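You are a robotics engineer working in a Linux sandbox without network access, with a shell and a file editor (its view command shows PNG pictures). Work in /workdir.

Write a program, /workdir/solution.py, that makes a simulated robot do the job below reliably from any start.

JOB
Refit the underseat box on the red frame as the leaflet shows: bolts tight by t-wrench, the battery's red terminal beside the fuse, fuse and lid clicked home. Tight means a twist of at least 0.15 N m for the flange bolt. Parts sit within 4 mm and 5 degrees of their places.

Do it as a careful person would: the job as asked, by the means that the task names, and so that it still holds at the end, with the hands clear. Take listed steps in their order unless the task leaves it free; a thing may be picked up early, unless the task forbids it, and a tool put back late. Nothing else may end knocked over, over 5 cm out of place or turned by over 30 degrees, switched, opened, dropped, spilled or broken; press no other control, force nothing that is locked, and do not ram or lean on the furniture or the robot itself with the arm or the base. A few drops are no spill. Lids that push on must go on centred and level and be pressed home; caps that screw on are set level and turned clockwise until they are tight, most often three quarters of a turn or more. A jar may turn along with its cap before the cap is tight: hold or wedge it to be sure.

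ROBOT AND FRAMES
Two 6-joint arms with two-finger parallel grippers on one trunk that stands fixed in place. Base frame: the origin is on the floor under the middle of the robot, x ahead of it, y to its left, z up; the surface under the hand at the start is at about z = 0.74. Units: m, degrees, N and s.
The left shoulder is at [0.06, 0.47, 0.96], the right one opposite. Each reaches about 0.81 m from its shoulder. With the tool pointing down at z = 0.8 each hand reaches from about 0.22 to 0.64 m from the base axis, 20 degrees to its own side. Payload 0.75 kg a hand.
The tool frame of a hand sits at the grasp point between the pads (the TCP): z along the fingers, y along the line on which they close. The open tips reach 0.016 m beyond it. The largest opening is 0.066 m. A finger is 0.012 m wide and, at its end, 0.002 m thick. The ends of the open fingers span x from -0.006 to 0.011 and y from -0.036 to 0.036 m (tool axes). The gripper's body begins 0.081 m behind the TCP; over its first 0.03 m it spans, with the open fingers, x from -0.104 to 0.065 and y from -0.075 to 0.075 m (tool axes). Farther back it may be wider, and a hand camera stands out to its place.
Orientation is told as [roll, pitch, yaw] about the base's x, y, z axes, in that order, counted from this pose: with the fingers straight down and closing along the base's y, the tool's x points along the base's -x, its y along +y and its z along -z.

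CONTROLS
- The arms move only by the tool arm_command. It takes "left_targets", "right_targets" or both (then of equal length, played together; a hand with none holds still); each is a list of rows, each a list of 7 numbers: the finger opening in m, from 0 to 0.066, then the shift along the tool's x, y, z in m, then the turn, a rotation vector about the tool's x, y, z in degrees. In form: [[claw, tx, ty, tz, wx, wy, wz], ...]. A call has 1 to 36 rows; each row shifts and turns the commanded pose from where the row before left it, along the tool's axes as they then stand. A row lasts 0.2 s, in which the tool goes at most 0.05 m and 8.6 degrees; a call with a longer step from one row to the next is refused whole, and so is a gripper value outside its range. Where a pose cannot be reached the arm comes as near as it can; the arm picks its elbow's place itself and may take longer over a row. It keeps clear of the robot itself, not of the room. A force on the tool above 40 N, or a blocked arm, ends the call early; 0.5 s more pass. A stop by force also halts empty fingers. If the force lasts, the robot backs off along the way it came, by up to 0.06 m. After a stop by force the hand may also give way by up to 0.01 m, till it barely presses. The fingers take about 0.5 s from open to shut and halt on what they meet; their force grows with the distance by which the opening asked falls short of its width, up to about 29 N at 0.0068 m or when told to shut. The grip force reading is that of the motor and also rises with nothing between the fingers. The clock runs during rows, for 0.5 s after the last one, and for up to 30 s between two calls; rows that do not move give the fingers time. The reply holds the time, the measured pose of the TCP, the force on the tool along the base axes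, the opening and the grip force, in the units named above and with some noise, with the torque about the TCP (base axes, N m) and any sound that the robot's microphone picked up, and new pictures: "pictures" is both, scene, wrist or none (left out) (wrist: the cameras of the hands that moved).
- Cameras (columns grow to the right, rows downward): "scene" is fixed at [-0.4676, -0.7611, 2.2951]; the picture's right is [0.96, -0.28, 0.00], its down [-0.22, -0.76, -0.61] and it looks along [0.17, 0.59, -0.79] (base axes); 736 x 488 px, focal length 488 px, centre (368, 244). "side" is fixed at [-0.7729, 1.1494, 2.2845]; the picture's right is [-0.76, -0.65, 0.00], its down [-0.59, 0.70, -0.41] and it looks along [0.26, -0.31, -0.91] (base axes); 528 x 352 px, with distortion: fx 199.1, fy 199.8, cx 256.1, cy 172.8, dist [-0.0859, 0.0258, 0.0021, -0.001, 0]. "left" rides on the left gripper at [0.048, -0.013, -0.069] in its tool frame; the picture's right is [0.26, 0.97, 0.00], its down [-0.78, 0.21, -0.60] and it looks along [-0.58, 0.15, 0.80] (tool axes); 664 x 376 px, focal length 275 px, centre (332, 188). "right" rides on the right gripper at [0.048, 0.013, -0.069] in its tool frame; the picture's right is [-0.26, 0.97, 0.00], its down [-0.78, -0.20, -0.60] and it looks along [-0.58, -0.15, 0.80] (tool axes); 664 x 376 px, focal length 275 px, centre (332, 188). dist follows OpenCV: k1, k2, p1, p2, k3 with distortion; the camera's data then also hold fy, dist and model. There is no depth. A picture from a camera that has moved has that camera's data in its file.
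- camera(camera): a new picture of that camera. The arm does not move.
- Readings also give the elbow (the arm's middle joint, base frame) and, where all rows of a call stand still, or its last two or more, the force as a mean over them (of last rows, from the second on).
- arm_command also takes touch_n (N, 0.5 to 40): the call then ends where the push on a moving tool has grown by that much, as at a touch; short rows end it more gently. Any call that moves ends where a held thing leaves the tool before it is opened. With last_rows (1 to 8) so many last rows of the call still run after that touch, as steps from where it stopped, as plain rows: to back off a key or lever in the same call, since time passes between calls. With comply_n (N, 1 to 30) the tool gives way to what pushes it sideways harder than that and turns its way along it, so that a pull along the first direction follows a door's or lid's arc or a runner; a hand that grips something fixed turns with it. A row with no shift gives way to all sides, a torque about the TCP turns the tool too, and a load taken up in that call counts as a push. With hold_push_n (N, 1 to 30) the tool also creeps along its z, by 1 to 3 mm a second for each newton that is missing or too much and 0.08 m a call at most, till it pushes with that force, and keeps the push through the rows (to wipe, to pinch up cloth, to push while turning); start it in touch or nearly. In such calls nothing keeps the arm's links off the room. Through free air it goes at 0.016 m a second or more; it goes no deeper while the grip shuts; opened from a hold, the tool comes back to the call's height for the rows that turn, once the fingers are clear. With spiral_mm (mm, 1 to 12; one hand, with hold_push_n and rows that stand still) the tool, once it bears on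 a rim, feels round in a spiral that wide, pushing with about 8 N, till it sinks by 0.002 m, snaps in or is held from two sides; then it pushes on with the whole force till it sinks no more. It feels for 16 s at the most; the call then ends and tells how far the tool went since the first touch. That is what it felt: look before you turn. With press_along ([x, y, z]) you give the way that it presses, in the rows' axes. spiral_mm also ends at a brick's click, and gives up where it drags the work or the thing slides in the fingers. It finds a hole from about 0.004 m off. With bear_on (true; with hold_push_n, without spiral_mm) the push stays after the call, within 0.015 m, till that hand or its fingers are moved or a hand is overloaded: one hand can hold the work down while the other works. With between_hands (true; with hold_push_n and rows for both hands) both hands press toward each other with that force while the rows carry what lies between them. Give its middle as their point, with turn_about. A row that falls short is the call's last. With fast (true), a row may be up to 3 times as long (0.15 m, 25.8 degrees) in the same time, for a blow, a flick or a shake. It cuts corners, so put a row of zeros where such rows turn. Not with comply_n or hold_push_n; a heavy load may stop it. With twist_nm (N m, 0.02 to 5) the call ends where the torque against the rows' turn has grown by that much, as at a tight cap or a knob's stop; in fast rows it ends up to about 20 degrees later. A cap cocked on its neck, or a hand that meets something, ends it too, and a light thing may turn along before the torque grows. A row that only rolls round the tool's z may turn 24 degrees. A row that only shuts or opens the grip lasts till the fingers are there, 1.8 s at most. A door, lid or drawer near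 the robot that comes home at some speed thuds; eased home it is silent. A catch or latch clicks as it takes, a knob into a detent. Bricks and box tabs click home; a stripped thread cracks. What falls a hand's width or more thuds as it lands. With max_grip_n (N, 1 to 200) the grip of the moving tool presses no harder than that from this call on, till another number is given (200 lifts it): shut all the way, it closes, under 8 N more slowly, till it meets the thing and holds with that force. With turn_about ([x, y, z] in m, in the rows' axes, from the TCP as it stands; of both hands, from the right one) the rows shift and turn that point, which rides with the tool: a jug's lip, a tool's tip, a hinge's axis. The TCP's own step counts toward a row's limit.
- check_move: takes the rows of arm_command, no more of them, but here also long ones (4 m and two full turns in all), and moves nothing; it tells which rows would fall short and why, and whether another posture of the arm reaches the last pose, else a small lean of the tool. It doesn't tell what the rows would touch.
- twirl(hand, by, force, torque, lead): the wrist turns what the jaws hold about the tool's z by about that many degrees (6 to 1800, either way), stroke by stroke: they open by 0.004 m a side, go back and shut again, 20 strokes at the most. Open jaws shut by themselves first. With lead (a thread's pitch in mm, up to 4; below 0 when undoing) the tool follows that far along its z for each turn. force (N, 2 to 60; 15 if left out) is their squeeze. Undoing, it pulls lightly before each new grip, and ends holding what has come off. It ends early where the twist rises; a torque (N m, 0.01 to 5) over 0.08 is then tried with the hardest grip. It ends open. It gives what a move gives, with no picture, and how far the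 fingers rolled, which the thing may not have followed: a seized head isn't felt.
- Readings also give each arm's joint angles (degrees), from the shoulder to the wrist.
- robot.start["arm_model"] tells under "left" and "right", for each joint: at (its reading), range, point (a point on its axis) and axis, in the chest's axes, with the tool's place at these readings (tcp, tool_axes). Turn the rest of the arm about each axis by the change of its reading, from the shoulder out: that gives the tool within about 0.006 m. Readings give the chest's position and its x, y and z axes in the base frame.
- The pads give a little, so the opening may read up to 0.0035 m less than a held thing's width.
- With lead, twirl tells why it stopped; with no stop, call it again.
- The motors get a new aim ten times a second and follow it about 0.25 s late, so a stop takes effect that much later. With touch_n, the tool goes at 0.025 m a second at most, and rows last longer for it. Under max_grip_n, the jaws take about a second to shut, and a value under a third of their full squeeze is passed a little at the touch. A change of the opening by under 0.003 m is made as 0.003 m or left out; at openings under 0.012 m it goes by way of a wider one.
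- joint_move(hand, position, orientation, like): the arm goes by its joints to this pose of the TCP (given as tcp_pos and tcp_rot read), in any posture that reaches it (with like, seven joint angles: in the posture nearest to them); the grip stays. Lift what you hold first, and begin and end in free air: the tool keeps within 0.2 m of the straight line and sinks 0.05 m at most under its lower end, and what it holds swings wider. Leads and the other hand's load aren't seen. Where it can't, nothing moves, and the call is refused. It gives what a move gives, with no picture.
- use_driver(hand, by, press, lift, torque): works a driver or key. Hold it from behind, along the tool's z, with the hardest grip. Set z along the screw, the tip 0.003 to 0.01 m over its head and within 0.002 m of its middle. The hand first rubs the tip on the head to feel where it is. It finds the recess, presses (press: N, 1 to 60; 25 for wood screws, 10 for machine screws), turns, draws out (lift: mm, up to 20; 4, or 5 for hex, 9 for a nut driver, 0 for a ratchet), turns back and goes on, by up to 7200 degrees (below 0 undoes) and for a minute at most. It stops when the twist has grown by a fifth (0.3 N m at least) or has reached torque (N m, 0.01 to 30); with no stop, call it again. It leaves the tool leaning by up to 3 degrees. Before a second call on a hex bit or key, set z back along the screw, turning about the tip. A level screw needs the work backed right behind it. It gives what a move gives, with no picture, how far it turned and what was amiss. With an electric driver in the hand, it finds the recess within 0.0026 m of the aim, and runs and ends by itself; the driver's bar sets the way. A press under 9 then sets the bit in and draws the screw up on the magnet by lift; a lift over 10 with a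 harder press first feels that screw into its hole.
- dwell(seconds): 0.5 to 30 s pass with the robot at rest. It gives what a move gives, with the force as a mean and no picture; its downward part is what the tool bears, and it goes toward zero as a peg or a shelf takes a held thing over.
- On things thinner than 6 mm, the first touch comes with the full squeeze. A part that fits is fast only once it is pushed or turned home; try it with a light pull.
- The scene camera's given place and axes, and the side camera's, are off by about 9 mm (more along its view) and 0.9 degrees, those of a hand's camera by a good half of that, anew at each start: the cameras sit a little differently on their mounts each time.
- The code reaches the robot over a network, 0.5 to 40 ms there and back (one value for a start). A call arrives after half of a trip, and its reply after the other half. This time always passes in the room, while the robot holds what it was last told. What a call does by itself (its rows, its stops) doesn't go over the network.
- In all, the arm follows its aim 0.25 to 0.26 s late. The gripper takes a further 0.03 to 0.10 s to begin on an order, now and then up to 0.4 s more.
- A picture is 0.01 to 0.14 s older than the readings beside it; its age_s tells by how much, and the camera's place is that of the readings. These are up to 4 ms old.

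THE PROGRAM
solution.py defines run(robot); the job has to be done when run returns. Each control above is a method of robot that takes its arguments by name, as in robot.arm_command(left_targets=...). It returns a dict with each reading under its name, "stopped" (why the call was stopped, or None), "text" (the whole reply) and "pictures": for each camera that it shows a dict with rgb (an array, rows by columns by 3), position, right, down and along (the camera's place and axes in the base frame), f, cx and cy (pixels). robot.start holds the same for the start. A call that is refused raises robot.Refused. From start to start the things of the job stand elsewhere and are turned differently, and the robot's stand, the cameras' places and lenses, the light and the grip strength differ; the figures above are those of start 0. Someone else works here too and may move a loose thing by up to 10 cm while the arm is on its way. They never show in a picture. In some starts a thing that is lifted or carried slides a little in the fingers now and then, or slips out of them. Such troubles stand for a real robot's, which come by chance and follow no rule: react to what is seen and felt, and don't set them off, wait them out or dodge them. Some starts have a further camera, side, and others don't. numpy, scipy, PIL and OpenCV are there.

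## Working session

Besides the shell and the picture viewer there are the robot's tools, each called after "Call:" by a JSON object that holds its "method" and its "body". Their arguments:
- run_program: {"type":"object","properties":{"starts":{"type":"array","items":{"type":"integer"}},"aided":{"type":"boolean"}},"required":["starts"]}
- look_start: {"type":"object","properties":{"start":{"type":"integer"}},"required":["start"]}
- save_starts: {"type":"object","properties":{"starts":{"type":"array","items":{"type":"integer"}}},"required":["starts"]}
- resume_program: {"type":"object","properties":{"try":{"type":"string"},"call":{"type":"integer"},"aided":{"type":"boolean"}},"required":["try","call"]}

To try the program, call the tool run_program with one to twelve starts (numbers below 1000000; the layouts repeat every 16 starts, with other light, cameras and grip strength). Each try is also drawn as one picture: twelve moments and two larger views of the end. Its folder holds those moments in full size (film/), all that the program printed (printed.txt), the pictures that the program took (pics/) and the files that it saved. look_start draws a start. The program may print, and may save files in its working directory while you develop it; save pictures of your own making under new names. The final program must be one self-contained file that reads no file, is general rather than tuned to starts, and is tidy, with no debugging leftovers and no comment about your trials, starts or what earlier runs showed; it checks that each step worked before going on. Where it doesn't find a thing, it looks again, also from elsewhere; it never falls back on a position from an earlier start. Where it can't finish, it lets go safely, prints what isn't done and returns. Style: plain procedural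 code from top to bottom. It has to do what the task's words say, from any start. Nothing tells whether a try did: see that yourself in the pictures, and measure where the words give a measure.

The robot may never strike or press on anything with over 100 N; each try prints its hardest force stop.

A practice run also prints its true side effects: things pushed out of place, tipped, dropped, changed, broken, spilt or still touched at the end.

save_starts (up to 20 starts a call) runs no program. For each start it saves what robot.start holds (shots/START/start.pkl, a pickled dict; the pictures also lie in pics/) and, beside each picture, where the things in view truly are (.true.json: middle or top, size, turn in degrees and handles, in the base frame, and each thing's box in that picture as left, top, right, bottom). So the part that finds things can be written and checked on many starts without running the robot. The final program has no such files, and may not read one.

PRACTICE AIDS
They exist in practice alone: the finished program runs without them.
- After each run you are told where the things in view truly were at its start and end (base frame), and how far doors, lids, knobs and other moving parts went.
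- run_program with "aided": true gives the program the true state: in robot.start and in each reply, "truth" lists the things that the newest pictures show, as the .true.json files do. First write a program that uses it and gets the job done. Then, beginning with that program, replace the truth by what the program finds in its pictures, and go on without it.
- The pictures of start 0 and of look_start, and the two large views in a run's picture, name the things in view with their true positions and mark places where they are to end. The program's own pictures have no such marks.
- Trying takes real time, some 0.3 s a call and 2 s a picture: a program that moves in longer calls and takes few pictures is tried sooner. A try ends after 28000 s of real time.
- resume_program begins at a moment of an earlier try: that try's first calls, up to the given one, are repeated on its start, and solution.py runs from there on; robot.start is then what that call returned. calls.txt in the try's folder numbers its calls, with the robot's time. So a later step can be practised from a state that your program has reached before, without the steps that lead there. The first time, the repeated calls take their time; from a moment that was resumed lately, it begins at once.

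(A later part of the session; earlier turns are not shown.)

```bash
cd /workdir; cat src/p9a*.py
```

```text
# --------------------------------------------------------------- the wrench

SHAFT = 0.113, 0.0047                      # the height of the grip on the shaft, and the shaft's tool z in it
BAR = 0.1595, 0.022                        # the same for the grip along the bar
TWISTS = 0.28, 0.4, 0.52                   # N m; a bolt is tight from 0.15 on, but rubbing also adds to the twist
UNLADEN = 'wrench', 'load', 'other arm'    # left out when the room round the wrench is judged


def beside(W, azimuth, height, depth):
    """The pose of a level tool that points along an azimuth and has the wrench at W between its fingers."""
    return W @ tool_on(pointing(azimuth - bearing(W[:3, 0]), 90), Z * height, np.array([PAD[0], 0, depth]))


def over(h, point, azimuth):
    """The tool's pose that holds the wrench upright on a point while it points along an azimuth."""
    T = inv(ARM[h]['inside'])
    return pose(rz(azimuth - bearing(T[:3, 2])), point) @ T


def sweep(h, point):
    """The lowest and the highest azimuth between which a hand can swing round the wrench on a point."""
    spans = [[]]
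    for azimuth in bearing(point - SHOULDER[h]) + np.arange(-87, 88, 3):
        qs = [posture(h, beside(shift(point), azimuth, *where), 4) for where in (SHAFT, BAR)]
        if all(q is not None and q[4] < -12 and clearance(h, q, 0.066, (*UNLADEN, 'shoulder')) > 0.004 for q in qs):
            spans[-1].append(azimuth)
        else:
            spans.append([])
    span = max(spans, key=len)
    if len(span) < 22:
        raise Failed('the %s hand has no room to turn the wrench' % h)
    return span[0], span[-1]


def swing(h, point, azimuth, gap=None, **options):
    """Turn the tool about the upright line through a point until it points along an azimuth."""
    T = goal(h)
    by = wrap(azimuth - bearing(T[:3, 2]))
    qs = trace(h, ARM[h]['q'], [about(point, rz(turn)) @ T for turn in np.linspace(0, by, int(abs(by) / 6) + 2)[1:]])
    if qs is None:
        raise Failed('the %s hand cannot swing the wrench' % h)
    return follow(h, qs, gap, **options)


def evidence(views, W, solids, drops=(0,), blur=0, parts=(STEM, HANDLE)):
    """How much the views bear out some parts of the wrench, if it is lower than W by each of `drops` (mm)."""
    changes, stem = -np.outer(drops, [*W[:3, 2], 0, 0, 0]), [block(W, (-6.5, 6.5), (-6.5, 6.5), (0, 154))]
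    found = [edge_scores(views, part, W, changes, blur, [*solids, *stem * (part is HANDLE)]) for part in parts]
    return sum((scores - 0.05) * weight for scores, weight in found)


def fit_wrench(views, W, spread, solids, drops, pivot):
    """The wrench's likely poses near W, or lower by one of `drops` (mm), with their scores. Its bar may be
    turned any way unless `spread` leaves no doubt of that."""
    W = refine(views, STEM, W, np.multiply(spread, [1, 1, 0, 1, 1, 0]), (3, 2, 1), solids, pivot=pivot)[0]
    yaws = np.arange(-90, 90, 4) if spread[5] else [0]
    table = np.float32([evidence(views, W @ pose(rz(yaw)), solids, drops, 2) for yaw in yaws])
    table -= np.add.outer(0.05 * np.abs(yaws), 0.15 * np.abs(drops))
    return [refine(views, WRENCH, W @ pose(rz(yaws[i]), -drops[j] * MM * Z), np.multiply(spread, 0.7),
                   (2, 1, 1, 0, 0), solids, pivot=pivot) for i, j in peaks(table - table.min() + 1, 5)[:3]]


def see_wrench(views, W, spread, h=None):
    """The pose of the wrench that should be at W. It may lean on its foot, or have swung and slid in a hand."""
    if h:
        T = here(h)
        pivot, solids = at(T, [PAD[0], 0, SHAFT[1]]), finger_solids(T, opening(h))
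        drops = np.arange(-3, (BAR[0] - at(inv(W), pivot)[2]) / MM, 1.5)
        moved = [shift(depth * MM * T[:3, 2]) @ about(pivot, rot(T[:3, 1], swing)) @ W
                 for swing in range(-40, 41, 2) for depth in (-3, 0, 3)]
    else:
        pivot, solids, drops = W[:3, 3], (), 1.5 * np.arange(-2 * spread[2], 2 * spread[2] + 1)
        moved = [about(pivot, rot(lean, 1)) @ W for lean in lattice((-8, 8), (-8, 8), (0, 0), 1.6) / MM]
    parts = (STEM, HANDLE) if h else (STEM,)
    table = np.array([evidence(views, P, solids, drops, 2, parts) - 0.15 * np.abs(drops) for P in moved])
    guesses, fits = [(W, drops)], []
    for i in np.argsort(-table.max(1)):
        if all(angle(moved[i], other) > 2.5 for other, _ in guesses[1:]):
            drop = drops[table[i].argmax()]
            guesses.append((moved[i] @ up(-drop * MM), drops - drop))
    for some in (guesses[:2], guesses[2:8]):
        fits += [fit for P, lower in some for fit in fit_wrench(views, P, spread, solids, lower, pivot)]
        seen, score = max(fits, key=lambda fit: evidence(views, fit[0], solids)[0]
                          - 0.05 * angle(fit[0], W) - 150 * apart(fit[0], W))
        print('   wrench', desc(seen), round(score, 2), NOW['is']('wrench', seen))  # DBG
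        if score > 0.33 and np.linalg.norm(seen[:3, 2] - W[:3, 2]) < 0.05:
            break
    if score < 0.25:
        raise Failed('the wrench is not seen')
    return seen


def check_wrench(h, views=()):
    """See how the wrench sits in a hand: with its own camera, and with the other hand's views of the bar or
    else with that hand's camera as it watches the socket."""
    if not 0.004 < opening(h) < 0.012:
        raise Failed('the wrench is not in the hand')
    spread = [1.5, 1.5, 2, 1.5, 1.5, 4 if views else 0]
    views = views or [dict(view, camera=NOW['watch'] @ view['camera']) for view in [snap(OTHER[h])]]
    carry(h, 'wrench', inv(here(h)) @ see_wrench([snap(h), *views], held(h), spread, h))


def grip_height(h):
    return at(inv(ARM[h]['inside']), PAD)[2]


def swung(h):
    return abs(ARM[h]['inside'][2, 2]) > 0.22


def watch_bar(h):
    """Have the other hand look down on the wrench in a hand."""
    views = look(at(held(h), 0.13 * Z), 0.25, 2, (), (25, 62), OTHER[h])
    if views:
        check_wrench(h, views)
    park(OTHER[h])


def watch_socket(h, W, name):
    """Have the other hand watch the socket go down to W and onto a thing, which shows by how much that
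    hand's camera is off."""
    WORLD['wrench'] = [part for turn in range(-30, 31, 10) for part in wrench_blocks(W @ pose(rz(turn), 0.005 * Z))]
    views = look(middle(name) + 0.04 * Z, 0.17, 1, ('wrench',), (50, 90), OTHER[h])
    del WORLD['wrench']
    if not views:
        raise Failed('the %s hand cannot watch the wrench' % OTHER[h])
    P, score = refine(views, kind(name)['model'], PLACE[name], [0.8, 0.8, 0.8, 0, 0, 1], (1, 1, 0, 0, 0))
    print('   watch', ((P - PLACE[name])[:3, 3] * 1000).round(1), round(score, 2), [np.linalg.norm(v['camera'][:3, 3] - middle(name)).round(3) for v in views])  # DBG
    NOW['watch'], before = shift((PLACE[name] - P)[:3, 3] * (score > 0.15)), grip_height(h)
    check_wrench(h)
    if abs(grip_height(h) - before) > 0.005:
        raise Failed('the cameras do not agree on the height of the wrench')


def grasp_shaft(h):
    """Shut the fingers, which are round the shaft, on the wrench."""
    if not 0.004 < grip(h, 0) < 0.012:
        raise Failed('the fingers missed the wrench')
    I = inv(here(h)) @ PLACE['wrench']
    shaft = at(I, at(inv(I), PAD) * Z)
    carry(h, 'wrench', shift(-shaft[1] * Y) @ about(shaft, rz(wrap(180 - bearing(I[:3, 2])))) @ I)


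def reach_wrench(h, azimuth, height=SHAFT[0]):
    """Come to the upright wrench from the side, and take it by its shaft."""
    T = beside(PLACE['wrench'], azimuth, height, SHAFT[1])
    travel(h, solve(h, T @ up(-0.06), posture(h, T), 1.5), 0.066)
    put('wrench', see_wrench([snap(h)], PLACE['wrench'], [1, 1, 1, 0.5, 0.5, 0]))
    T = beside(PLACE['wrench'], azimuth, height, SHAFT[1])
    line(h, T, 0.026, step=0.008)
    learn(h)
    settle(h, T, tolerance=0.001, lever=0.05, tries=4)
    grasp_shaft(h)


def leave_wrench(h):
    """Open the fingers and back away from the upright wrench."""
    put('wrench', held(h))
    hold(h)
    follow(h, [joints(h)], 0.026)
    line(h, goal(h) @ up(-0.06), step=0.01)


def best_azimuth(h, point, height=SHAFT[0]):
    """The azimuth from which a hand best comes to the wrench on a point and lifts it, in sight of the other."""
    def cost(azimuth):
        T = beside(shift(point), azimuth, height, SHAFT[1])
        q = posture(h, T, 6)
        way = q is not None and trace(h, q, [T @ up(-0.03), T @ up(-0.06), T @ up(-0.03), *lifts(T, 0.125)])
        if not way:
            return np.inf
        bent = -np.array(way)[:, 4]
        awkward = abs(azimuth - radial) + 0.3 * SIDE[h] * azimuth + 3 * max(0, 30 - bent[0]) + 5 * max(0, bent.max() - 98)
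        return awkward - 5000 * min(least_room(h, way, 0.066, UNLADEN), 0.02)

    radial = bearing(point - SHOULDER[h])
    return min(radial + np.arange(-100, 101, 5), key=cost)


def pass_wrench(g):
    """Give the wrench from a hand to the other, which takes it beside the first one's fingers."""
    h, point = OTHER[g], np.array([0.36, 0, PLACE['box'][2, 3] + 0.18])
    travel(g, posture(g, over(g, point, -65 * SIDE[g])))
    watch_bar(g)
    put('wrench', held(g))
    height = grip_height(g)
    reach_wrench(h, -65 * SIDE[h], height - 0.032 if height > 0.092 else max(SHAFT[0], height + 0.032))
    leave_wrench(g)
    del WORLD['wrench']
    park(g)


def wrench_stands():
    """Tell if the wrench is seen to stand where it was left."""
    for attempt in range(2 if PLACE['wrench'][2, 2] > 0.8 else 0):
        views = look(middle('wrench'), 0.22, 3, ('wrench',), (20, 70))
        try:
            put('wrench', see_wrench(views, PLACE['wrench'], [1.5, 1.5, 4, 1, 1, 4]))
        except Failed:
            continue
        if apart(PLACE['stand'], PLACE['wrench']) < 0.02:
            put('stand', refine(views, STAND, PLACE['stand'], [1.5, 1.5, 0.5, 0, 0, 1], solids=WORLD['wrench'])[0])
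            print('   stand', desc(PLACE['stand']))  # DBG
        return True
    return False


def pick_up_wrench():
    """Take the wrench from where it has fallen, and have the other hand take it square."""
    if PLACE['wrench'][2, 2] > 0.8:
        seek('wrench')
    locate('wrench')
    put('wrench', PLACE['wrench'] @ pose(rz(180 * (PLACE['wrench'][2, 1] < 0))))
    h, how, T, _, _ = plan('wrench', PLACE['wrench'], [], NOW['chance'])
    park(OTHER[h])
    take(h, 'wrench', how, T)
    pass_wrench(h)


def get_wrench(h):
    """Have the wrench square in a hand: from where it is, and by way of the other hand if need be."""
    if not holder('wrench') and wrench_stands():
        point = PLACE['wrench'][:3, 3]
        g = 'left' if point[1] > 0 else 'right'
        reach_wrench(g, best_azimuth(g, point))
        line(g, up(0.1) @ goal(g), step=0.008)
    if not holder('wrench'):
        pick_up_wrench()
    if holder('wrench') == h and swung(h):
        pass_wrench(h)
    if holder('wrench') != h:
        pass_wrench(OTHER[h])


def hover(h, point, azimuth, height):
    """Bring the wrench above a point, and see that it is still square in the hand."""
    go_above(h, over(h, point, azimuth), height)
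    watch_bar(h)
    if swung(h):
        raise Failed('the wrench has swung in the fingers')
    return over(h, point, azimuth) @ ARM[h]['inside']


def engage(h, name, azimuth):
    """Set the socket on the head of a bolt, flats to flats, with the hand within 30 degrees of an azimuth."""
    point = at(PLACE[name], 0.0015 * Z)
    W = hover(h, point, azimuth, 0.075)
    W = W @ pose(rz(wrap(bearing(PLACE[name][:3, 0]) - bearing(W[:3, 0]), 60)))
    line(h, up(0.03) @ W @ inv(ARM[h]['inside']), step=0.01)
    watch_socket(h, W, name)
    enter(h, W, 0.0075, 0.008, 0.0013, 0.03, check_wrench, (11, -11, 23, -23))
    put('wrench', pose(rz(bearing(held(h)[:3, 0])), point))
    hold(h)
    follow(h, [joints(h)], 0.026)
    park(OTHER[h])
    line(h, beside(PLACE['wrench'], bearing(goal(h)[:3, 2]), *SHAFT))
    see_bar(h, name)


def see_bar(h, name, azimuth=None):
    """Open the hand wide and note how the wrench and the bolt under it are turned, if need be as also seen
    from another azimuth. Gives the bar's bearing."""
    grip(h, 0.066)
    views = [snap(h)]
    if azimuth is not None:
        swing(h, PLACE['wrench'][:3, 3], azimuth)
        views.append(snap(h))
    yaw = bearing(see_wrench(views, PLACE['wrench'], [1, 1, 1, 1, 1, 3])[:3, 0])
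    put('wrench', pose(rz(yaw), PLACE['wrench'][:3, 3]))
    put(name, pose(rz(yaw + 5), PLACE[name][:3, 3]))
    return yaw


def clockwise(before, after):
    """How far the bar has been turned between two of its bearings."""
    return (before - after + 25) % 180 - 25


def run_down(h, name, low, high):
    """Spin the wrench by its shaft, stroke by stroke, until it slips in the fingers."""
    point = PLACE['wrench'][:3, 3]
    for stroke in range(int(3000 / (high - low))):
        before = bearing(PLACE['wrench'][:3, 0])
        swing(h, point, high, 0.026)
        learn(h)
        grip(h, 0)
        swing(h, point, low)
        gap = opening(h)  # DBG
        short = clockwise(before, see_bar(h, name)) < 0.75 * (high - low)
        print('   stroke', stroke, round(clockwise(before, bearing(PLACE['wrench'][:3, 0]))), round(high - low), gap)  # DBG
        if short and clockwise(before, see_bar(h, name, low + 50)) < 0.75 * (high - low):
            return
    raise Failed('the bolt does not seat')


def pull_bar(h, name, azimuth, low, twist):
    """Take the wrench along its bar and turn it toward `low`. Tells if the twist came to be enough, and how
    far the wrench has turned."""
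    point = PLACE['wrench'][:3, 3]
    T = beside(PLACE['wrench'], azimuth, *BAR)
    swing(h, point, azimuth, 0.066)
    line(h, up(SHAFT[0] - BAR[0]) @ T)
    line(h, T, step=0.01)
    learn(h)
    settle(h, T, tolerance=0.001, lever=0.05, tries=3)
    if not 0.006 < grip(h, 0) < 0.012:
        raise Failed('the fingers missed the bar')
    ran = swing(h, point, low, twist_nm=twist)
    print('   pulled', ran, round(azimuth - bearing(here(h)[:3, 2])), round(azimuth - low), opening(h), NOW['read'][h + '_ft_torque'])  # DBG
    follow(h, [joints(h)], 0.066)
    line(h, beside(PLACE['wrench'], bearing(goal(h)[:3, 2]), SHAFT[0], BAR[1]), step=0.01)
    line(h, beside(PLACE['wrench'], bearing(goal(h)[:3, 2]), *SHAFT))
    return not ran, clockwise(azimuth, see_bar(h, name, azimuth))


def lift_wrench(h, azimuth):
    """Take the wrench by its shaft and lift it off the bolt."""
    swing(h, PLACE['wrench'][:3, 3], azimuth, 0.026)
    learn(h)
    settle(h, beside(PLACE['wrench'], azimuth, *SHAFT), tolerance=0.001, lever=0.05, tries=3)
    grasp_shaft(h)
    line(h, up(0.075) @ goal(h), step=0.005)


def tighten(n):
    """Run the n-th bolt down with the wrench, and tighten it by the bar."""
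    name = BOLTS[n]
    h = 'left' if PLACE[name][1, 3] > PLACE['box'][1, 3] else 'right'
    get_wrench(h)
    place = PLACE[name][:2, 3]
    seated = np.r_[place, hole('box', n, COLLAR_TOP)[2]]
    low, high = sweep(h, seated)
    centre = (low + high) / 2
    print('   sweep', low, high)  # DBG
    engage(h, name, centre)
    stops, turned = 0, 0
    for attempt in range(10):
        if not attempt or turned > 70:
            run_down(h, name, max(low, centre - 57), min(high, centre + 57))
            turned = 0
        put('wrench', pose(PLACE['wrench'][:3, :3], seated + 0.0015 * Z))
        put(name, pose(PLACE[name][:3, :3], seated))
        azimuth = low + (bearing(PLACE['wrench'][:3, 0]) - low) % 180
        if not low + 40 < azimuth < high:
            turn = -60 if azimuth - 60 > low + 40 and azimuth - 60 < high else 60
            lift_wrench(h, centre - turn / 2)
            engage(h, name, centre + turn / 2)
            continue
        stopped, more = pull_bar(h, name, azimuth, max(low, azimuth - 55), TWISTS[stops])
        stops, turned = stops + stopped, turned + more
        print('   tight?', stops, round(turned))  # DBG
        if stopped and (turned > 20 or stops == len(TWISTS)):
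            return lift_wrench(h, centre)
    raise Failed('the %s does not get tight' % name)


def return_wrench():
    h = 'left' if PLACE['stand'][1, 3] > 0 else 'right'
    get_wrench(h)
    point = at(PLACE['stand'], STAND_FLOOR * MM * Z)
    W = hover(h, point, best_azimuth(h, point, grip_height(h)), 0.115)
    line(h, up(0.07) @ W @ inv(ARM[h]['inside']), step=0.01)
    watch_socket(h, up(0.04) @ W, 'stand')
    T = enter(h, W, (STAND_TOP - STAND_FLOOR) * MM, 0.008, 0.0016, 0.1, check_wrench)
    line(h, up(0.001) @ T, step=0.006)
    print('   in stand', desc(inv(W) @ held(h)), NOW['spy'](h))  # DBG
    leave_wrench(h)
    if see_wrench([snap(h)], W, [1, 1, 2, 1.5, 1.5, 3])[2, 3] > point[2] + 0.01:
        raise Failed('the wrench does not stand in its stand')
```

```bash
cd /workdir; cat src/p9b*.py; tail -60 runs/066_start26/debug.txt | cut -c1-220
```

```text
# ------------------------------------------------------------------ the job

def set_down(h):
    """Lower the held thing straight down onto whatever is under it, and let go."""
    name = ARM[h]['thing']
    points = np.r_[at(held(h), kind(name).get('body', outline(name))), at(here(h), hand_points(opening(h)))]
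    drop = next(z for z in np.arange(0, 1, 0.002) if distances(points - z * Z).min() < 0.001)
    line(h, up(-drop) @ here(h), step=0.005)
    put(name, held(h))
    let_go(h, min(opening(h) + 0.012, 0.066), 0.03)


def recover():
    """After a mishap: put down what is held, or note where it was lost, and get the hands clear."""
    for name in ('unseen', 'astray', *[ARM[h]['thing'] for h in HANDS]):
        WORLD.pop(name, None)
    for h in HANDS:
        name = ARM[h]['thing']
        if name and opening(h) < 0.0015:
            PLACE[name] = held(h)
            hold(h)
        elif name and name != 'wrench':
            try:
                places = rest_places(name, held(h)[:3, 3])
                put_down(h, (places + [where_taken(h)])[ways_on(h, [], places, 0).argmin()])
            except Failed:
                if ARM[h]['thing']:
                    set_down(h)
        if not ARM[h]['thing']:
            grip(h, min(opening(h) + 0.012, 0.066))
            park(h)


STEPS = [('finding the things', explore, ()), ('the box on the frame', fit_box, ()),
         ('lining up the box', line_up_box, ()),
         *[('starting %s' % name, start_bolt, (n,)) for n, name in enumerate(BOLTS)],
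         *[('tightening %s' % name, tighten, (n,)) for n, name in enumerate(BOLTS)],
         ('the wrench back in its stand', return_wrench, ()),
         ('the battery', fit_battery, ()), ('the fuse', fit_fuse, ()), ('the lid', fit_lid, ())]


def do(step, arguments):
    """Do a step, trying again after a mishap; tells if it got done."""
    for attempt in range(8):
        NOW['chance'] = min(attempt, 4)
        try:
            if attempt:
                recover()
            step(*arguments)
            return True
        except (Failed, NOW['robot'].Refused) as trouble:
            print('Trouble:', trouble)
    return False


def run(robot):
    begin(robot)
    left = list(STEPS)
    while left and do(*left[0][1:]):
        left.pop(0)
    if holder('wrench') and not do(return_wrench, ()) and holder('wrench'):
        do(set_down, (holder('wrench'),))
    do(recover, ())
    print('Not done: ' + ', '.join(what for what, _, _ in left) if left else 'Done.')
   [1180 arm_command] stopped in row 7 (right hand): the torque grew by the amount asked; the commanded pose is now the measured one
   pulled False 34 55 0.0092 [0.07, -0.2, 0.25]
   wrench [ 362.7 -282.7  867.2] tilt 0.4 az 111.9 yaw -145.7 0.56 | TRUE off [ 2.5 -0.2  1.2] yaw -146 tilt 0
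   tight? 1 81
   settle True 3 [-0.2 -0.1  0.5] [ 0.2 -0.4  0.1]
== step 10 tightening bolt 4 call 1195 t 2492.2 cpu 258 pics 326 13:30:45
   sweep -53.37261331709358 96.62738668290642
   wrench [ 530.4 -284.2  947.6] tilt 0.3 az 86.2 yaw -151.4 0.42 | TRUE off [ 1.4 -0.7  3.6] yaw -147 tilt 2
   watch [2.1 0.3 0.9] 0.17 [np.float64(0.213)]
   wrench [ 529.4 -282.9  866.9] tilt 0.7 az -2.5 yaw -133.8 0.26 | none
   wrench [ 529.4 -282.9  866.9] tilt 0.7 az -2.5 yaw -133.8 0.26 | none
 ['traced', 'tighten', 'engage', 'watch_socket']
Trouble: the cameras do not agree on the height of the wrench
   sweep -53.37261331709358 96.62738668290642
   wrench [ 539.4 -283.4  944.1] tilt 3.1 az 171.3 yaw 141.7 0.2 | TRUE off [ 6.   0.2 -0. ] yaw -147 tilt 2
   wrench [ 539.4 -283.4  944.1] tilt 3.1 az 171.3 yaw 141.7 0.2 | TRUE off [ 6.   0.2 -0. ] yaw -147 tilt 2
 ['traced', 'tighten', 'engage', 'hover', 'watch_bar', 'check_wrench', 'see_wrench']
Trouble: the wrench is not seen
   sweep -53.37261331709358 96.62738668290642
   wrench [ 532.5 -284.7  940.6] tilt 1.2 az 42.8 yaw -88.5 0.24 | TRUE off [ 4.8 -0.5 -3.4] yaw -147 tilt 2
   wrench [ 532.5 -284.7  940.6] tilt 1.2 az 42.8 yaw -88.5 0.24 | TRUE off [ 4.8 -0.5 -3.4] yaw -147 tilt 2
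 ['traced', 'tighten', 'engage', 'hover', 'watch_bar', 'check_wrench', 'see_wrench']
Trouble: the wrench is not seen
   sweep -53.37261331709358 96.62738668290642
   wrench [ 541.1 -282.1  940. ] tilt 3.1 az -172.0 yaw -89.8 0.22 | none
   wrench [ 541.1 -282.1  940. ] tilt 3.1 az -172.0 yaw -89.8 0.22 | none
 ['traced', 'tighten', 'engage', 'hover', 'watch_bar', 'check_wrench', 'see_wrench']
Trouble: the wrench is not seen
   sweep -53.37261331709358 96.62738668290642
   wrench [ 539.2 -281.4  946.6] tilt 2.3 az -161.5 yaw -96.9 0.19 | TRUE off [  4.1   0.6 -29.5] yaw -148 tilt 3
   wrench [ 539.2 -281.4  946.6] tilt 2.3 az -161.5 yaw -96.9 0.19 | TRUE off [  4.1   0.6 -29.5] yaw -148 tilt 3
 ['traced', 'tighten', 'engage', 'hover', 'watch_bar', 'check_wrench', 'see_wrench']
Trouble: the wrench is not seen
== step 11 the wrench back in its stand call 1245 t 2640.7 cpu 277 pics 344 13:32:18
   wrench [363.4   3.5 933.9] tilt 1.4 az -147.6 yaw -97.9 0.25 | none
   wrench [339.6 -28.6 943.5] tilt 16.1 az 56.2 yaw -103.5 0.24 | TRUE off [ -5.7 -10.7 -26.7] yaw -104 tilt 3
 ['traced', 'return_wrench', 'get_wrench', 'pass_wrench', 'watch_bar', 'check_wrench', 'see_wrench']
Trouble: the wrench is not seen
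   wrench [364.    4.2 930.3] tilt 1.9 az -123.1 yaw -121.7 0.2 | none
   wrench [346.9 -21.3 941.3] tilt 12.1 az 57.6 yaw -101.1 0.17 | TRUE off [ -2.9  -7.8 -25.5] yaw -104 tilt 3
 ['traced', 'return_wrench', 'get_wrench', 'pass_wrench', 'watch_bar', 'check_wrench', 'see_wrench']
Trouble: the wrench is not seen
   wrench [364.8   2.8 930. ] tilt 1.3 az -151.7 yaw -83.4 0.25 | none
   wrench [364.8   2.8 930. ] tilt 1.3 az -151.7 yaw -83.4 0.25 | none
 ['traced', 'return_wrench', 'get_wrench', 'pass_wrench', 'watch_bar', 'check_wrench', 'see_wrench']
Trouble: the wrench is not seen
   wrench [364.2   2.2 933.7] tilt 1.4 az -129.7 yaw -97.5 0.2 | none
   wrench [359.2  -3.2 939.1] tilt 3.5 az 48.0 yaw -95.2 0.21 | TRUE off [  2.5   0.6 -27.1] yaw -104 tilt 2
 ['traced', 'return_wrench', 'get_wrench', 'pass_wrench', 'watch_bar', 'check_wrench', 'see_wrench']
Trouble: the wrench is not seen
   wrench [360.2  -2.2 931.1] tilt 2.8 az 65.8 yaw -103.4 0.3 | none
   wrench [339.5 -40.9 948. ] tilt 21.1 az 64.0 yaw -104.0 0.26 | TRUE off [ -6.6 -15.4 -22.5] yaw -104 tilt 2
   wrench [341.1 -40.6 951.5] tilt 19.9 az 33.6 yaw -101.0 0.12 | none
   wrench [340.2 -41.5 949.1] tilt 21.7 az 50.2 yaw -102.0 0.18 | TRUE off [  0.5 -19.2 -22.6] yaw -104 tilt 3
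 ['traced', 'return_wrench', 'get_wrench', 'pass_wrench', 'reach_wrench', 'see_wrench']
Trouble: the wrench is not seen
== step -1 end call 1288 t 2742.8 cpu 296 pics 360 13:33:22
== step -1 end call 1291 t 2750.4 cpu 296 pics 360 13:33:25
Not done: tightening bolt 4, the wrench back in its stand, the battery, the fuse, the lid
RESULT t 2758.9 cpu 296 calls 1294 pics 360 troubles ['the cameras do not agree on the height of the wrench', 'the cameras do not agree on the height of the wrench', 'the wrench is not seen', 'the wrench is not seen', 't
```

```bash
cd /workdir; tail -50 runs/066_start37/debug.txt | cut -c1-220; ls runs/066_start37 | head -40
```

```text
   settle False 6 [ 0.7 -0.8  1.6] [-0.5  0.1 -0.3]
   enter -0.3 0 23 [1.1 0.2 5.8] tilt 0.7 az -178.0 yaw 22.8 | TRUE off [ 1.5  0.6 -0.8] yaw -142 tilt 1
   wrench [643.9 183.1 853.7] tilt 2.0 az -12.9 yaw 38.2 0.33 | TRUE off [  1.7   0.4 -29.4] yaw -142 tilt 0
   wrench [643.9 183.1 853.7] tilt 2.0 az -12.9 yaw 38.2 0.33 | TRUE off [  1.7   0.4 -29.4] yaw -142 tilt 0
   settle True 4 [ 0.3  0.  -0.5] [-0.2  0.1  0.2]
   enter -0.3 0 -23 [-0.6  0.   1.7] tilt 0.1 az 109.2 yaw -23.0 | TRUE off [ -0.2  -0.6 -10.9] yaw -142 tilt 0
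   wrench [644.9 181.  870.1] tilt 1.0 az 128.3 yaw -89.4 0.11 | TRUE off [ -1.    0.1 -12.9] yaw -142 tilt 0
   wrench [646.8 183.6 869.1] tilt 4.1 az 114.2 yaw -87.2 0.13 | TRUE off [ -0.6   6.9 -14.1] yaw -142 tilt 0
 ['traced', 'tighten', 'engage', 'see_bar', 'see_wrench']
Trouble: the wrench is not seen
   wrench [644.2 181.5 859.4] tilt 9.9 az 34.5 yaw -83.1 0.14 | TRUE off [ 10.9   7.5 -24.8] yaw -142 tilt 0
   wrench [644.2 181.5 859.4] tilt 9.9 az 34.5 yaw -83.1 0.14 | TRUE off [ 10.9   7.5 -24.8] yaw -142 tilt 0
   wrench [644.6 182.4 863.9] tilt 12.7 az -43.9 yaw -81.9 0.13 | TRUE off [ 12.6 -12.1 -21.1] yaw -142 tilt 0
   wrench [644.6 182.4 863.9] tilt 12.7 az -43.9 yaw -81.9 0.13 | TRUE off [ 12.6 -12.1 -21.1] yaw -142 tilt 0
   found wrench [652.8  26.8 807.8] tilt 79.1 az 171.3 yaw -98.7 0.33
   see wrench [648.8  31.7 807.5] tilt 79.3 az 169.6 yaw -100.5 0.26 | none
   found wrench [666.6 154.4 857.5] tilt 89.7 az 179.3 yaw -90.7 0.32
   see wrench [664.3 158.  857.6] tilt 89.7 az 178.7 yaw -91.3 0.26 | none
   found wrench [659.5  47.5 854.7] tilt 87.5 az 172.3 yaw 82.1 0.31
   see wrench [661.1  45.  854.8] tilt 87.4 az 170.5 yaw 80.3 0.29 | none
   see battery [719.6 257.7 740.2] tilt 0.3 az -177.1 yaw -122.9 0.47 | TRUE off [ 0.4 -0.3 -3.5] yaw -123 tilt 0
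   pre wrench left [536.9  65.  869.5] tilt 152.2 az -0.5 yaw -12.2 [-0.   0.3 -0. ] 0.22 | none
   settle True 1 [ 0.2  0.3 -0.6] [ 0.  -0.2  0. ]
   settle True 1 [ 0.1 -0.   0.3] [-0.  -0.1 -0.3]
 ['traced', 'tighten', 'get_wrench', 'pick_up_wrench', 'take']
Trouble: the fingers missed the wrench
   see wrench [658.9  44.3 854.6] tilt 87.5 az 171.5 yaw -98.7 0.32 | none
   see battery [720.1 258.  739.7] tilt 0.2 az -148.3 yaw -122.8 0.48 | TRUE off [ 0.9 -0.1 -3.9] yaw -123 tilt 0
   pre wrench left [534.2  60.8 869. ] tilt 149.9 az 14.4 yaw -15.3 [-1.5 -0.4  0. ] 0.25 | none
   settle True 3 [ 0.  -0.3 -1.1] [-0.2 -0.2  0. ]
   settle False 2 [-1.4  1.1 -0.2] [0.3 0.3 0.1]
 ['traced', 'tighten', 'get_wrench', 'pick_up_wrench', 'take']
Trouble: the fingers missed the wrench
   see wrench [659.5  45.6 854.8] tilt 87.4 az 172.3 yaw -97.9 0.3 | none
   see battery [720.2 258.1 739.7] tilt 0.3 az -131.6 yaw -122.7 0.52 | TRUE off [ 1.  -0.  -3.9] yaw -123 tilt 0
   pre wrench left [535.1  64.1 869.4] tilt 150.9 az -26.6 yaw -2.7 [-1.8 -0.9  0. ] 0.23 | none
   settle True 4 [-0.3 -0.3  0.2] [ 0.4  0.2 -0.3]
   settle False 2 [-1.1 -0.8  0.1] [ 0.4  0.2 -0.3]
 ['traced', 'tighten', 'get_wrench', 'pick_up_wrench', 'take']
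Trouble: the fingers missed the wrench
   see wrench [661.3  45.4 854.6] tilt 87.4 az 170.0 yaw -100.2 0.29 | none
   see battery [720.6 257.9 740.5] tilt 0.4 az -133.8 yaw -122.6 0.47 | TRUE off [ 1.4 -0.3 -3.2] yaw -123 tilt 0
   pre wrench left [537.7  68.9 869.3] tilt 150.9 az -29.1 yaw -5.0 [-2.7  0.1  0.1] 0.23 | none
   settle True 4 [-0.5 -0.3 -0.1] [-0.5  0.3  0.1]
   settle True 2 [0.4 0.1 0.1] [-0.1 -0.2  0.2]
 ['traced', 'tighten', 'get_wrench', 'pick_up_wrench', 'take']
Trouble: the fingers missed the wrench
== step -1 end call 810 t 1697.8 cpu 225 pics 257 13:23:41
Not done: tightening bolt 2, tightening bolt 3, tightening bolt 4, the wrench back in its stand, the battery, the fuse, the lid
RESULT t 1699.6 cpu 225 calls 812 pics 257 troubles ['the wrench is not seen', 'the fingers missed the wrench', 'the fingers missed the wrench', 'the fingers missed the wrench', 'the fingers missed the wrench']
calls.txt
ck_00.pkl
ck_01.pkl
ck_02.pkl
ck_03.pkl
ck_04.pkl
ck_05.pkl
ck_06.pkl
ck_07.pkl
ck_08.pkl
debug.txt
fail_662.pkl
fail_739.pkl
fail_761.pkl
fail_784.pkl
fail_807.pkl
film
film.png
log.pkl
pics
printed.txt
solution.py
```

```bash
cd /workdir; cat tmp/j8.py; grep -n "step 8" -A32 runs/066_start37/debug.txt | cut -c1-200; cat src/p8.py
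```

```text
import sys;sys.path.insert(0,'/workdir/dev')
from off import *
V,L=load(sys.argv[1],lambda v:False);last=None
for v in V:
    for t in v.get('truth') or []:
        if t['name']==sys.argv[2]:
            k=(tuple(np.round(t['centre'],3)),round(t['yaw']),round(t['tilt']))
            if k!=last: pr(v['call'],v['hand'],v['t'],k)
            last=k
    if any(t['name']==sys.argv[2] for t in v.get('truth') or []): lastcall=v['call']
165:== step 8 tightening bolt 2 call 567 t 1243.5 cpu 174 pics 180 13:20:18
166-   sweep -89.24153274764817 36.758467252351835
167-   wrench [645.3 180.2 950.5] tilt 2.4 az 134.3 yaw -4.0 0.44 | TRUE off [-0.1 -1.4 -1.5] yaw 176 tilt 2
168-   watch [-0.6  0.4 -0.4] 0.16 [np.float64(0.214)]
169-   wrench [648.9 182.1 905.2] tilt 0.7 az -174.5 yaw 15.0 0.4 | TRUE off [ 1.9 -1.  -0.8] yaw -165 tilt 1
170-   settle True 4 [0.2 0.2 0. ] [-0.1  0.4  0.2]
171-   enter 0 0 0 [ 1.2 -0.8  5.6] tilt 0.6 az 161.9 yaw -0.0 | TRUE off [ 1.9 -1.  -0. ] yaw -165 tilt 1
172-   wrench [645.9 182.8 882.2] tilt 0.9 az -124.8 yaw 14.9 0.39 | TRUE off [ 0.1 -1.2 -1.8] yaw -165 tilt 1
173-   settle True 0 [ 0.2 -0.2  0.3] [-0.1 -0.1  0.1]
174-   enter -0.6 0 0 [ 1.5 -0.9  6.5] tilt 0.8 az 164.7 yaw -0.0 | TRUE off [ 0.9 -0.1 -1.1] yaw -165 tilt 0
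175-   wrench [647.8 180.5 886.6] tilt 0.6 az 171.6 yaw 15.0 0.36 | TRUE off [ 0.9 -1.3 -1.4] yaw -165 tilt 1
176-   settle True 4 [0.1 0.2 0.3] [-0.2  0.2 -0. ]
177-   enter -0.6 -1.0 0 [-0.6 -3.1  6.7] tilt 0.8 az 141.9 yaw -0.0 | TRUE off [ 0.6 -1.2 -0.9] yaw -165 tilt 1
178-   wrench [641.5 177.8 883.5] tilt 0.7 az 76.7 yaw 14.7 0.39 | TRUE off [-0.3 -1.2 -0.5] yaw -165 tilt 1
179-   settle False 6 [0.5 0.4 0.5] [-0.2 -0.1  0. ]
180-   enter -0.6 1.0 0 [2.1 1.4 6.8] tilt 0.9 az 164.3 yaw -0.1 | TRUE off [-0.2 -0.7 -0.8] yaw -165 tilt 0
181-   wrench [646.8 184.8 884. ] tilt 1.0 az -41.7 yaw 14.7 0.37 | TRUE off [ 1.9 -1.2  1. ] yaw -165 tilt 1
182-   settle True 4 [-0.2 -0.2 -0.5] [-0.3  0.3 -0.5]
183-   enter -0.3 0 11 [ 0.9 -1.2  7.9] tilt 0.9 az -175.6 yaw 10.6 | TRUE off [ 2.4 -0.9  0.3] yaw -155 tilt 0
184-   wrench [640.  179.9 883.5] tilt 3.9 az 15.5 yaw 25.9 0.3 | TRUE off [ 2.4 -1.6  1.3] yaw -154 tilt 1
185-   wrench [640.  179.9 883.5] tilt 3.9 az 15.5 yaw 25.9 0.3 | TRUE off [ 2.4 -1.6  1.3] yaw -154 tilt 1
186-   settle True 5 [ 0.1 -0.  -0.3] [ 0.1 -0.2 -0.5]
187-   enter -0.3 0 -11 [ 2.  -0.1  9.6] tilt 1.0 az 127.5 yaw -10.7 | TRUE off [ 2.2 -2.3  2. ] yaw -176 tilt 4
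188-   wrench [649.5 182.2 883.6] tilt 2.8 az 170.4 yaw 4.2 0.46 | TRUE off [ 1.6 -1.2 -0.5] yaw -176 tilt 3
189-   settle False 6 [ 0.7 -0.8  1.6] [-0.5  0.1 -0.3]
190-   enter -0.3 0 23 [1.1 0.2 5.8] tilt 0.7 az -178.0 yaw 22.8 | TRUE off [ 1.5  0.6 -0.8] yaw -142 tilt 1
191-   wrench [643.9 183.1 853.7] tilt 2.0 az -12.9 yaw 38.2 0.33 | TRUE off [  1.7   0.4 -29.4] yaw -142 tilt 0
192-   wrench [643.9 183.1 853.7] tilt 2.0 az -12.9 yaw 38.2 0.33 | TRUE off [  1.7   0.4 -29.4] yaw -142 tilt 0
193-   settle True 4 [ 0.3  0.  -0.5] [-0.2  0.1  0.2]
194-   enter -0.3 0 -23 [-0.6  0.   1.7] tilt 0.1 az 109.2 yaw -23.0 | TRUE off [ -0.2  -0.6 -10.9] yaw -142 tilt 0
195-   wrench [644.9 181.  870.1] tilt 1.0 az 128.3 yaw -89.4 0.11 | TRUE off [ -1.    0.1 -12.9] yaw -142 tilt 0
196-   wrench [646.8 183.6 869.1] tilt 4.1 az 114.2 yaw -87.2 0.13 | TRUE off [ -0.6   6.9 -14.1] yaw -142 tilt 0
197- ['traced', 'tighten', 'engage', 'see_bar', 'see_wrench']


# ------------------------------------------------------ taking and putting

def lowest(h, T, gap, name, most=0.003):
    """The tool's pose T, raised just enough for the fingers to stay off what is around."""
    poses = [up(z) @ T for z in np.arange(0, most + 1e-6, 0.0005)]
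    return max(poses, key=lambda U: min(distances(at(U, hand_points(gap)), (name,)).min(), 0.0005))


def go_above(h, T, height, gap=None):
    """Travel to a place above T, in the posture that also reaches T. A load that cannot be lifted there
    arrives tipped, so that the shoulder only has to sink from there on."""
    q = posture(h, T, 1.5)
    travel(h, solve(h, up(height) @ (T if q is None or may_rise(h, q) else tipped(h, T, 5)), q, 1.5), gap)


def pinch(h, T, gap):
    """Lower the tool to T with the fingers open by `gap`, shut them and give their opening."""
    line(h, up(0.008) @ T, gap, step=0.008)
    learn(h)
    settle(h, up(0.008) @ T, tolerance=0.0007, tries=4)
    if here(h)[2, 3] > T[2, 3] + 0.011:
        raise Failed('the fingers have landed on something')
    line(h, T, step=0.003)
    settle(h, T, tolerance=0.001, tries=2)
    return grip(h, 0)


def carry(h, name, I):
    """Note that a hand holds a thing, whose pose in the tool frame is I."""
    hold(h, name, at(I, outline(name)), *load_of(name, inv(I)))
    ARM[h]['inside'] = I
    WORLD.pop(name, None)


def holder(name):
    return next((h for h in HANDS if ARM[h]['thing'] == name), None)


def held(h):
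    """The pose of the thing in a hand."""
    return here(h) @ ARM[h]['inside']


def finger_solids(T, gap):
    return [ConvexHull(at(T, part)).equations * [1, 1, 1, -1] for part in finger_parts(gap)]


def see_held(name, views, I, gap, down):
    """The pose, in the tool frame, of a thing that was at I between the fingers, and its score. It may have
    swung about the pads, or slid `down`."""
    fingers, doubt = finger_solids(np.eye(4), gap), kind(name)['doubt']
    model, spins = (BOLT_CLOSE, range(0, 60, 8)) if name in BOLTS else (kind(name)['model'], [0])
    changes = np.array([[*down * drop, droop * doubt[3], swing, 0] for swing in range(-30, 31, 2)
                        for drop in (0, 2, 4, 6, 9) for droop in (-2, -1, 0, 1, 2)])
    scores = edge_scores(views, model, I, changes, 2, fingers, PAD)[0]
    likely = changes[np.argsort(0.001 * np.abs(changes).sum(1) - scores)]
    starts = [np.zeros(6), likely[0], likely[np.abs(likely - likely[0]).max(1) > 5][0]]
    fits = [refine(views, model, shift(PAD) @ twist(change) @ shift(-PAD) @ I @ pose(rz(spin)), doubt, solids=fingers, pivot=PAD)
            for change, spin in product(starts, spins)]
    fits = [(J @ pose(rz(bearing((inv(J) @ I)[:3, 0]) * (name in BOLTS))), score) for J, score in fits]
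    return max(fits, key=lambda fit: fit[1] - 0.003 * angle(fit[0], I) - 6 * np.linalg.norm(at(fit[0] @ inv(I), PAD) - PAD))


def check_hold(h):
    """Make sure that a hand still holds its thing, and see how it sits between the fingers. Of the box its own
    camera shows too little, so the other hand looks too."""
    name, how, T = ARM[h]['thing'], ARM[h]['grip'], here(h)
    if abs(opening(h) - how['width']) > 0.0015 + 0.2 * how['width'] or opening(h) < 0.001:
        raise Failed('the %s is not well in the hand' % name)
    if how['seats']:
        views = [dict(snap(h), free=WHOLE)]
        if name == 'box':
            views += look(at(held(h), 0.1 * Z), 0.33, 2, (), (10, 60), OTHER[h])
            park(OTHER[h])
        views = [dict(view, camera=inv(T) @ view['camera']) for view in views]
        I, score = see_held(name, views, ARM[h]['inside'], opening(h), -T[2, :3])
        print('   hold', name, desc(inv(ARM[h]['inside']) @ I), round(score, 2), opening(h), 'tilt %.0f' % slant((here(h) @ I)[:3, 2]), NOW['is'](name, here(h) @ I))  # DBG
        NOW['extra'].append((NOW['pictures'], len(views), name, h, ARM[h]['inside'], I, T, how))  # DBG
        if score > 0.15:
            carry(h, name, I)


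def take(h, name, how, T):
    """Pick a thing up from where it is known to be, with the tool at T."""
    K, P = kind(name), PLACE[name]
    NOW['tried'].append(T)
    q = solve(h, up(K['rise']) @ T, posture(h, T), 1.5)
    travel(h, q, next((gap for gap in (0.066, 0.045) if clearance(h, q, gap) > 0.006), how['gap']))
    seen, score = refine([snap(h)], K['model'], P, [1.2, 1.2, 0.3, 0.3, 0.3, K['doubt'][5]], pull=0.005)
    print('   pre', name, h, desc(T), ((seen - P)[:3, 3] * 1000).round(1), round(score, 2), NOW['is'](name, seen))  # DBG
    if score < 0.1:
        raise Failed('the %s is not where it was' % name)
    shifts, T = slide(h, name, P, T), seen @ inv(P) @ T
    put(name, seen)
    if pinch(h, lowest(h, T, how['gap'], name), how['gap']) < 0.001:
        NOW['missed'].append(middle(name))
        raise Failed('the fingers missed the %s' % name)
    I = shift((inv(here(h)) @ T)[:3, 3] * [1, 0, 1]) @ inv(how['tool'])
    for by in shifts:
        line(h, shift(by + 0.001 * Z) @ T, step=0.003)
        put(name, shift(by) @ seen)
    if shifts:
        T = shift(shifts[-1]) @ T
        learn(h, 0.5)
        print('   slid', by, desc(inv(T) @ here(h)), strain(h, joints(h), load_of(name, inv(I))))  # DBG
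    ARM[h].update(grip=how, taken=goal(h))
    carry(h, name, I)
    NOW['limit'] = np.clip(strain(h, joints(h)) + 0.3, STALL - 0.55, STALL + 0.1)
    line(h, up(K['rise']) @ T, step=0.008)
    check_hold(h)
    NOW['tried'].pop()


def let_go(h, gap, rise):
    """Open the fingers and raise the hand."""
    hold(h)
    follow(h, [joints(h)], gap)
    line(h, up(rise) @ goal(h), step=0.008)


def put_down(h, P):
    """Set the held thing down at P."""
    name, gap = ARM[h]['thing'], ARM[h]['grip']['gap']
    T, rise = lowest(h, P @ inv(ARM[h]['inside']), gap, name), kind(name)['rise']
    print('   put down', name, desc(P))  # DBG
    go_above(h, T, rise)
    line(h, T, step=0.005)
    put(name, P)
    let_go(h, gap, rise)


def ways_on(h, endings, places, left):
    """The effort of each way to go on with the thing in a hand: the endings, the places, and last of all putting
    it back. A slight swing in the fingers is overlooked where that helps, any swing where nothing else does."""
    name, how, seen = ARM[h]['thing'], ARM[h]['grip'], ARM[h]['inside']
    meant, slight = inv(how['tool']), 4 if 'lies' in kind(name) else 1.5
    nearer = pose(between(seen, meant, slight / max(angle(seen, meant), slight))[:3, :3], seen[:3, 3])
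    tables = [np.r_[efforts(h, name, dict(how, tool=inv(I)), endings, places) + left + extra, 1e3]
              for I, extra in ((seen, 0), (nearer, 1.5), (meant, 100))]
    best = np.argmin(np.min(tables, 1))
    if best == 1:
        carry(h, name, nearer)
    return tables[best]


def where_taken(h):
    """The pose of the held thing with the hand back where it took it."""
    P = ARM[h]['taken'] @ ARM[h]['inside']
    heights = [at(T, outline(ARM[h]['thing']))[:, 2].min() for T in (P, PLACE[ARM[h]['thing']])]
    return up(max(0, heights[1] - heights[0])) @ P


def fetch(name, endings):
    """Bring a thing above its place, in a grip in which it can be fitted there; gives the hand and the
    ending that it can take. With no endings, the thing is put aside."""
    for leg in range(6):
        locate(name)
        h, how, T, places, left = plan(name, PLACE[name], endings, NOW['chance'])
        park(OTHER[h])
        take(h, name, how, T)
        costs = ways_on(h, endings, places, left)
        while costs.argmin() < len(endings):
            k = costs.argmin()
            go_above(h, endings[k][0] @ inv(ARM[h]['inside']), (endings[k][-1] - endings[k][0])[2, 3])
            check_hold(h)
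            costs = np.where(np.isinf(costs), np.inf, ways_on(h, endings, places, left))
            if np.isfinite(costs[k]) or ARM[h]['mass'] > HEAVY:
                return h, endings[k]
        put_down(h, (places + [where_taken(h)])[costs.argmin() - len(endings)])
        if not endings:
            return None
    raise Failed('the %s could not be brought into a good grip' % name)


def enter(h, P, mouth, entry, play, lever, check, turns=()):
    """Lower the held thing toward P and by `entry` into an opening whose mouth is `mouth` above P. Where it
    lands on the rim, try again turned or beside that place. Gives the tool's pose that takes it on to P."""
    def sunk():
        return (P[2, 3] + mouth - held(h)[2, 3]) / entry

    ahead = unit((P @ inv(ARM[h]['inside']))[:3, :3] @ (Z - X) * [1, 1, 0] + 1e-9)
    beside = np.cross(Z, ahead)
    around = [(-a, -b, 0) for a, b in [(0, 0), (0.6, 0), *ring(1.1, 6)[[1, 5, 3, 0, 2, 4]], *ring(2, 7)]]
    for a, b, turn in around[:4] + [(-0.3, 0, turn) for turn in turns] + around[4:]:
        I = ARM[h]['inside']
        T = shift((a * ahead + b * beside) * play) @ P @ pose(rz(turn)) @ inv(I)
        line(h, up(mouth + 0.0045) @ T, step=0.008)
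        learn(h)
        settle(h, up(mouth + 0.0035) @ T, I[:3, 3], 0.3 * play + 0.0001, lever, 6)
        line(h, up(mouth - entry) @ T, step=0.003)
        print('   enter', round(a, 1), round(b, 1), turn, desc(inv(P) @ held(h)), NOW['spy'](h))  # DBG
        if 0.35 < sunk() < 0.6:    # it may only have slid in the fingers
            check(h)
        if sunk() > 0.35:
            return shift((here(h) - T)[:3, 3] * [1, 1, 0]) @ T
        line(h, up(mouth + 0.008) @ T, step=0.004)
        check(h)
    raise Failed('the %s does not go in' % ARM[h]['thing'])
```

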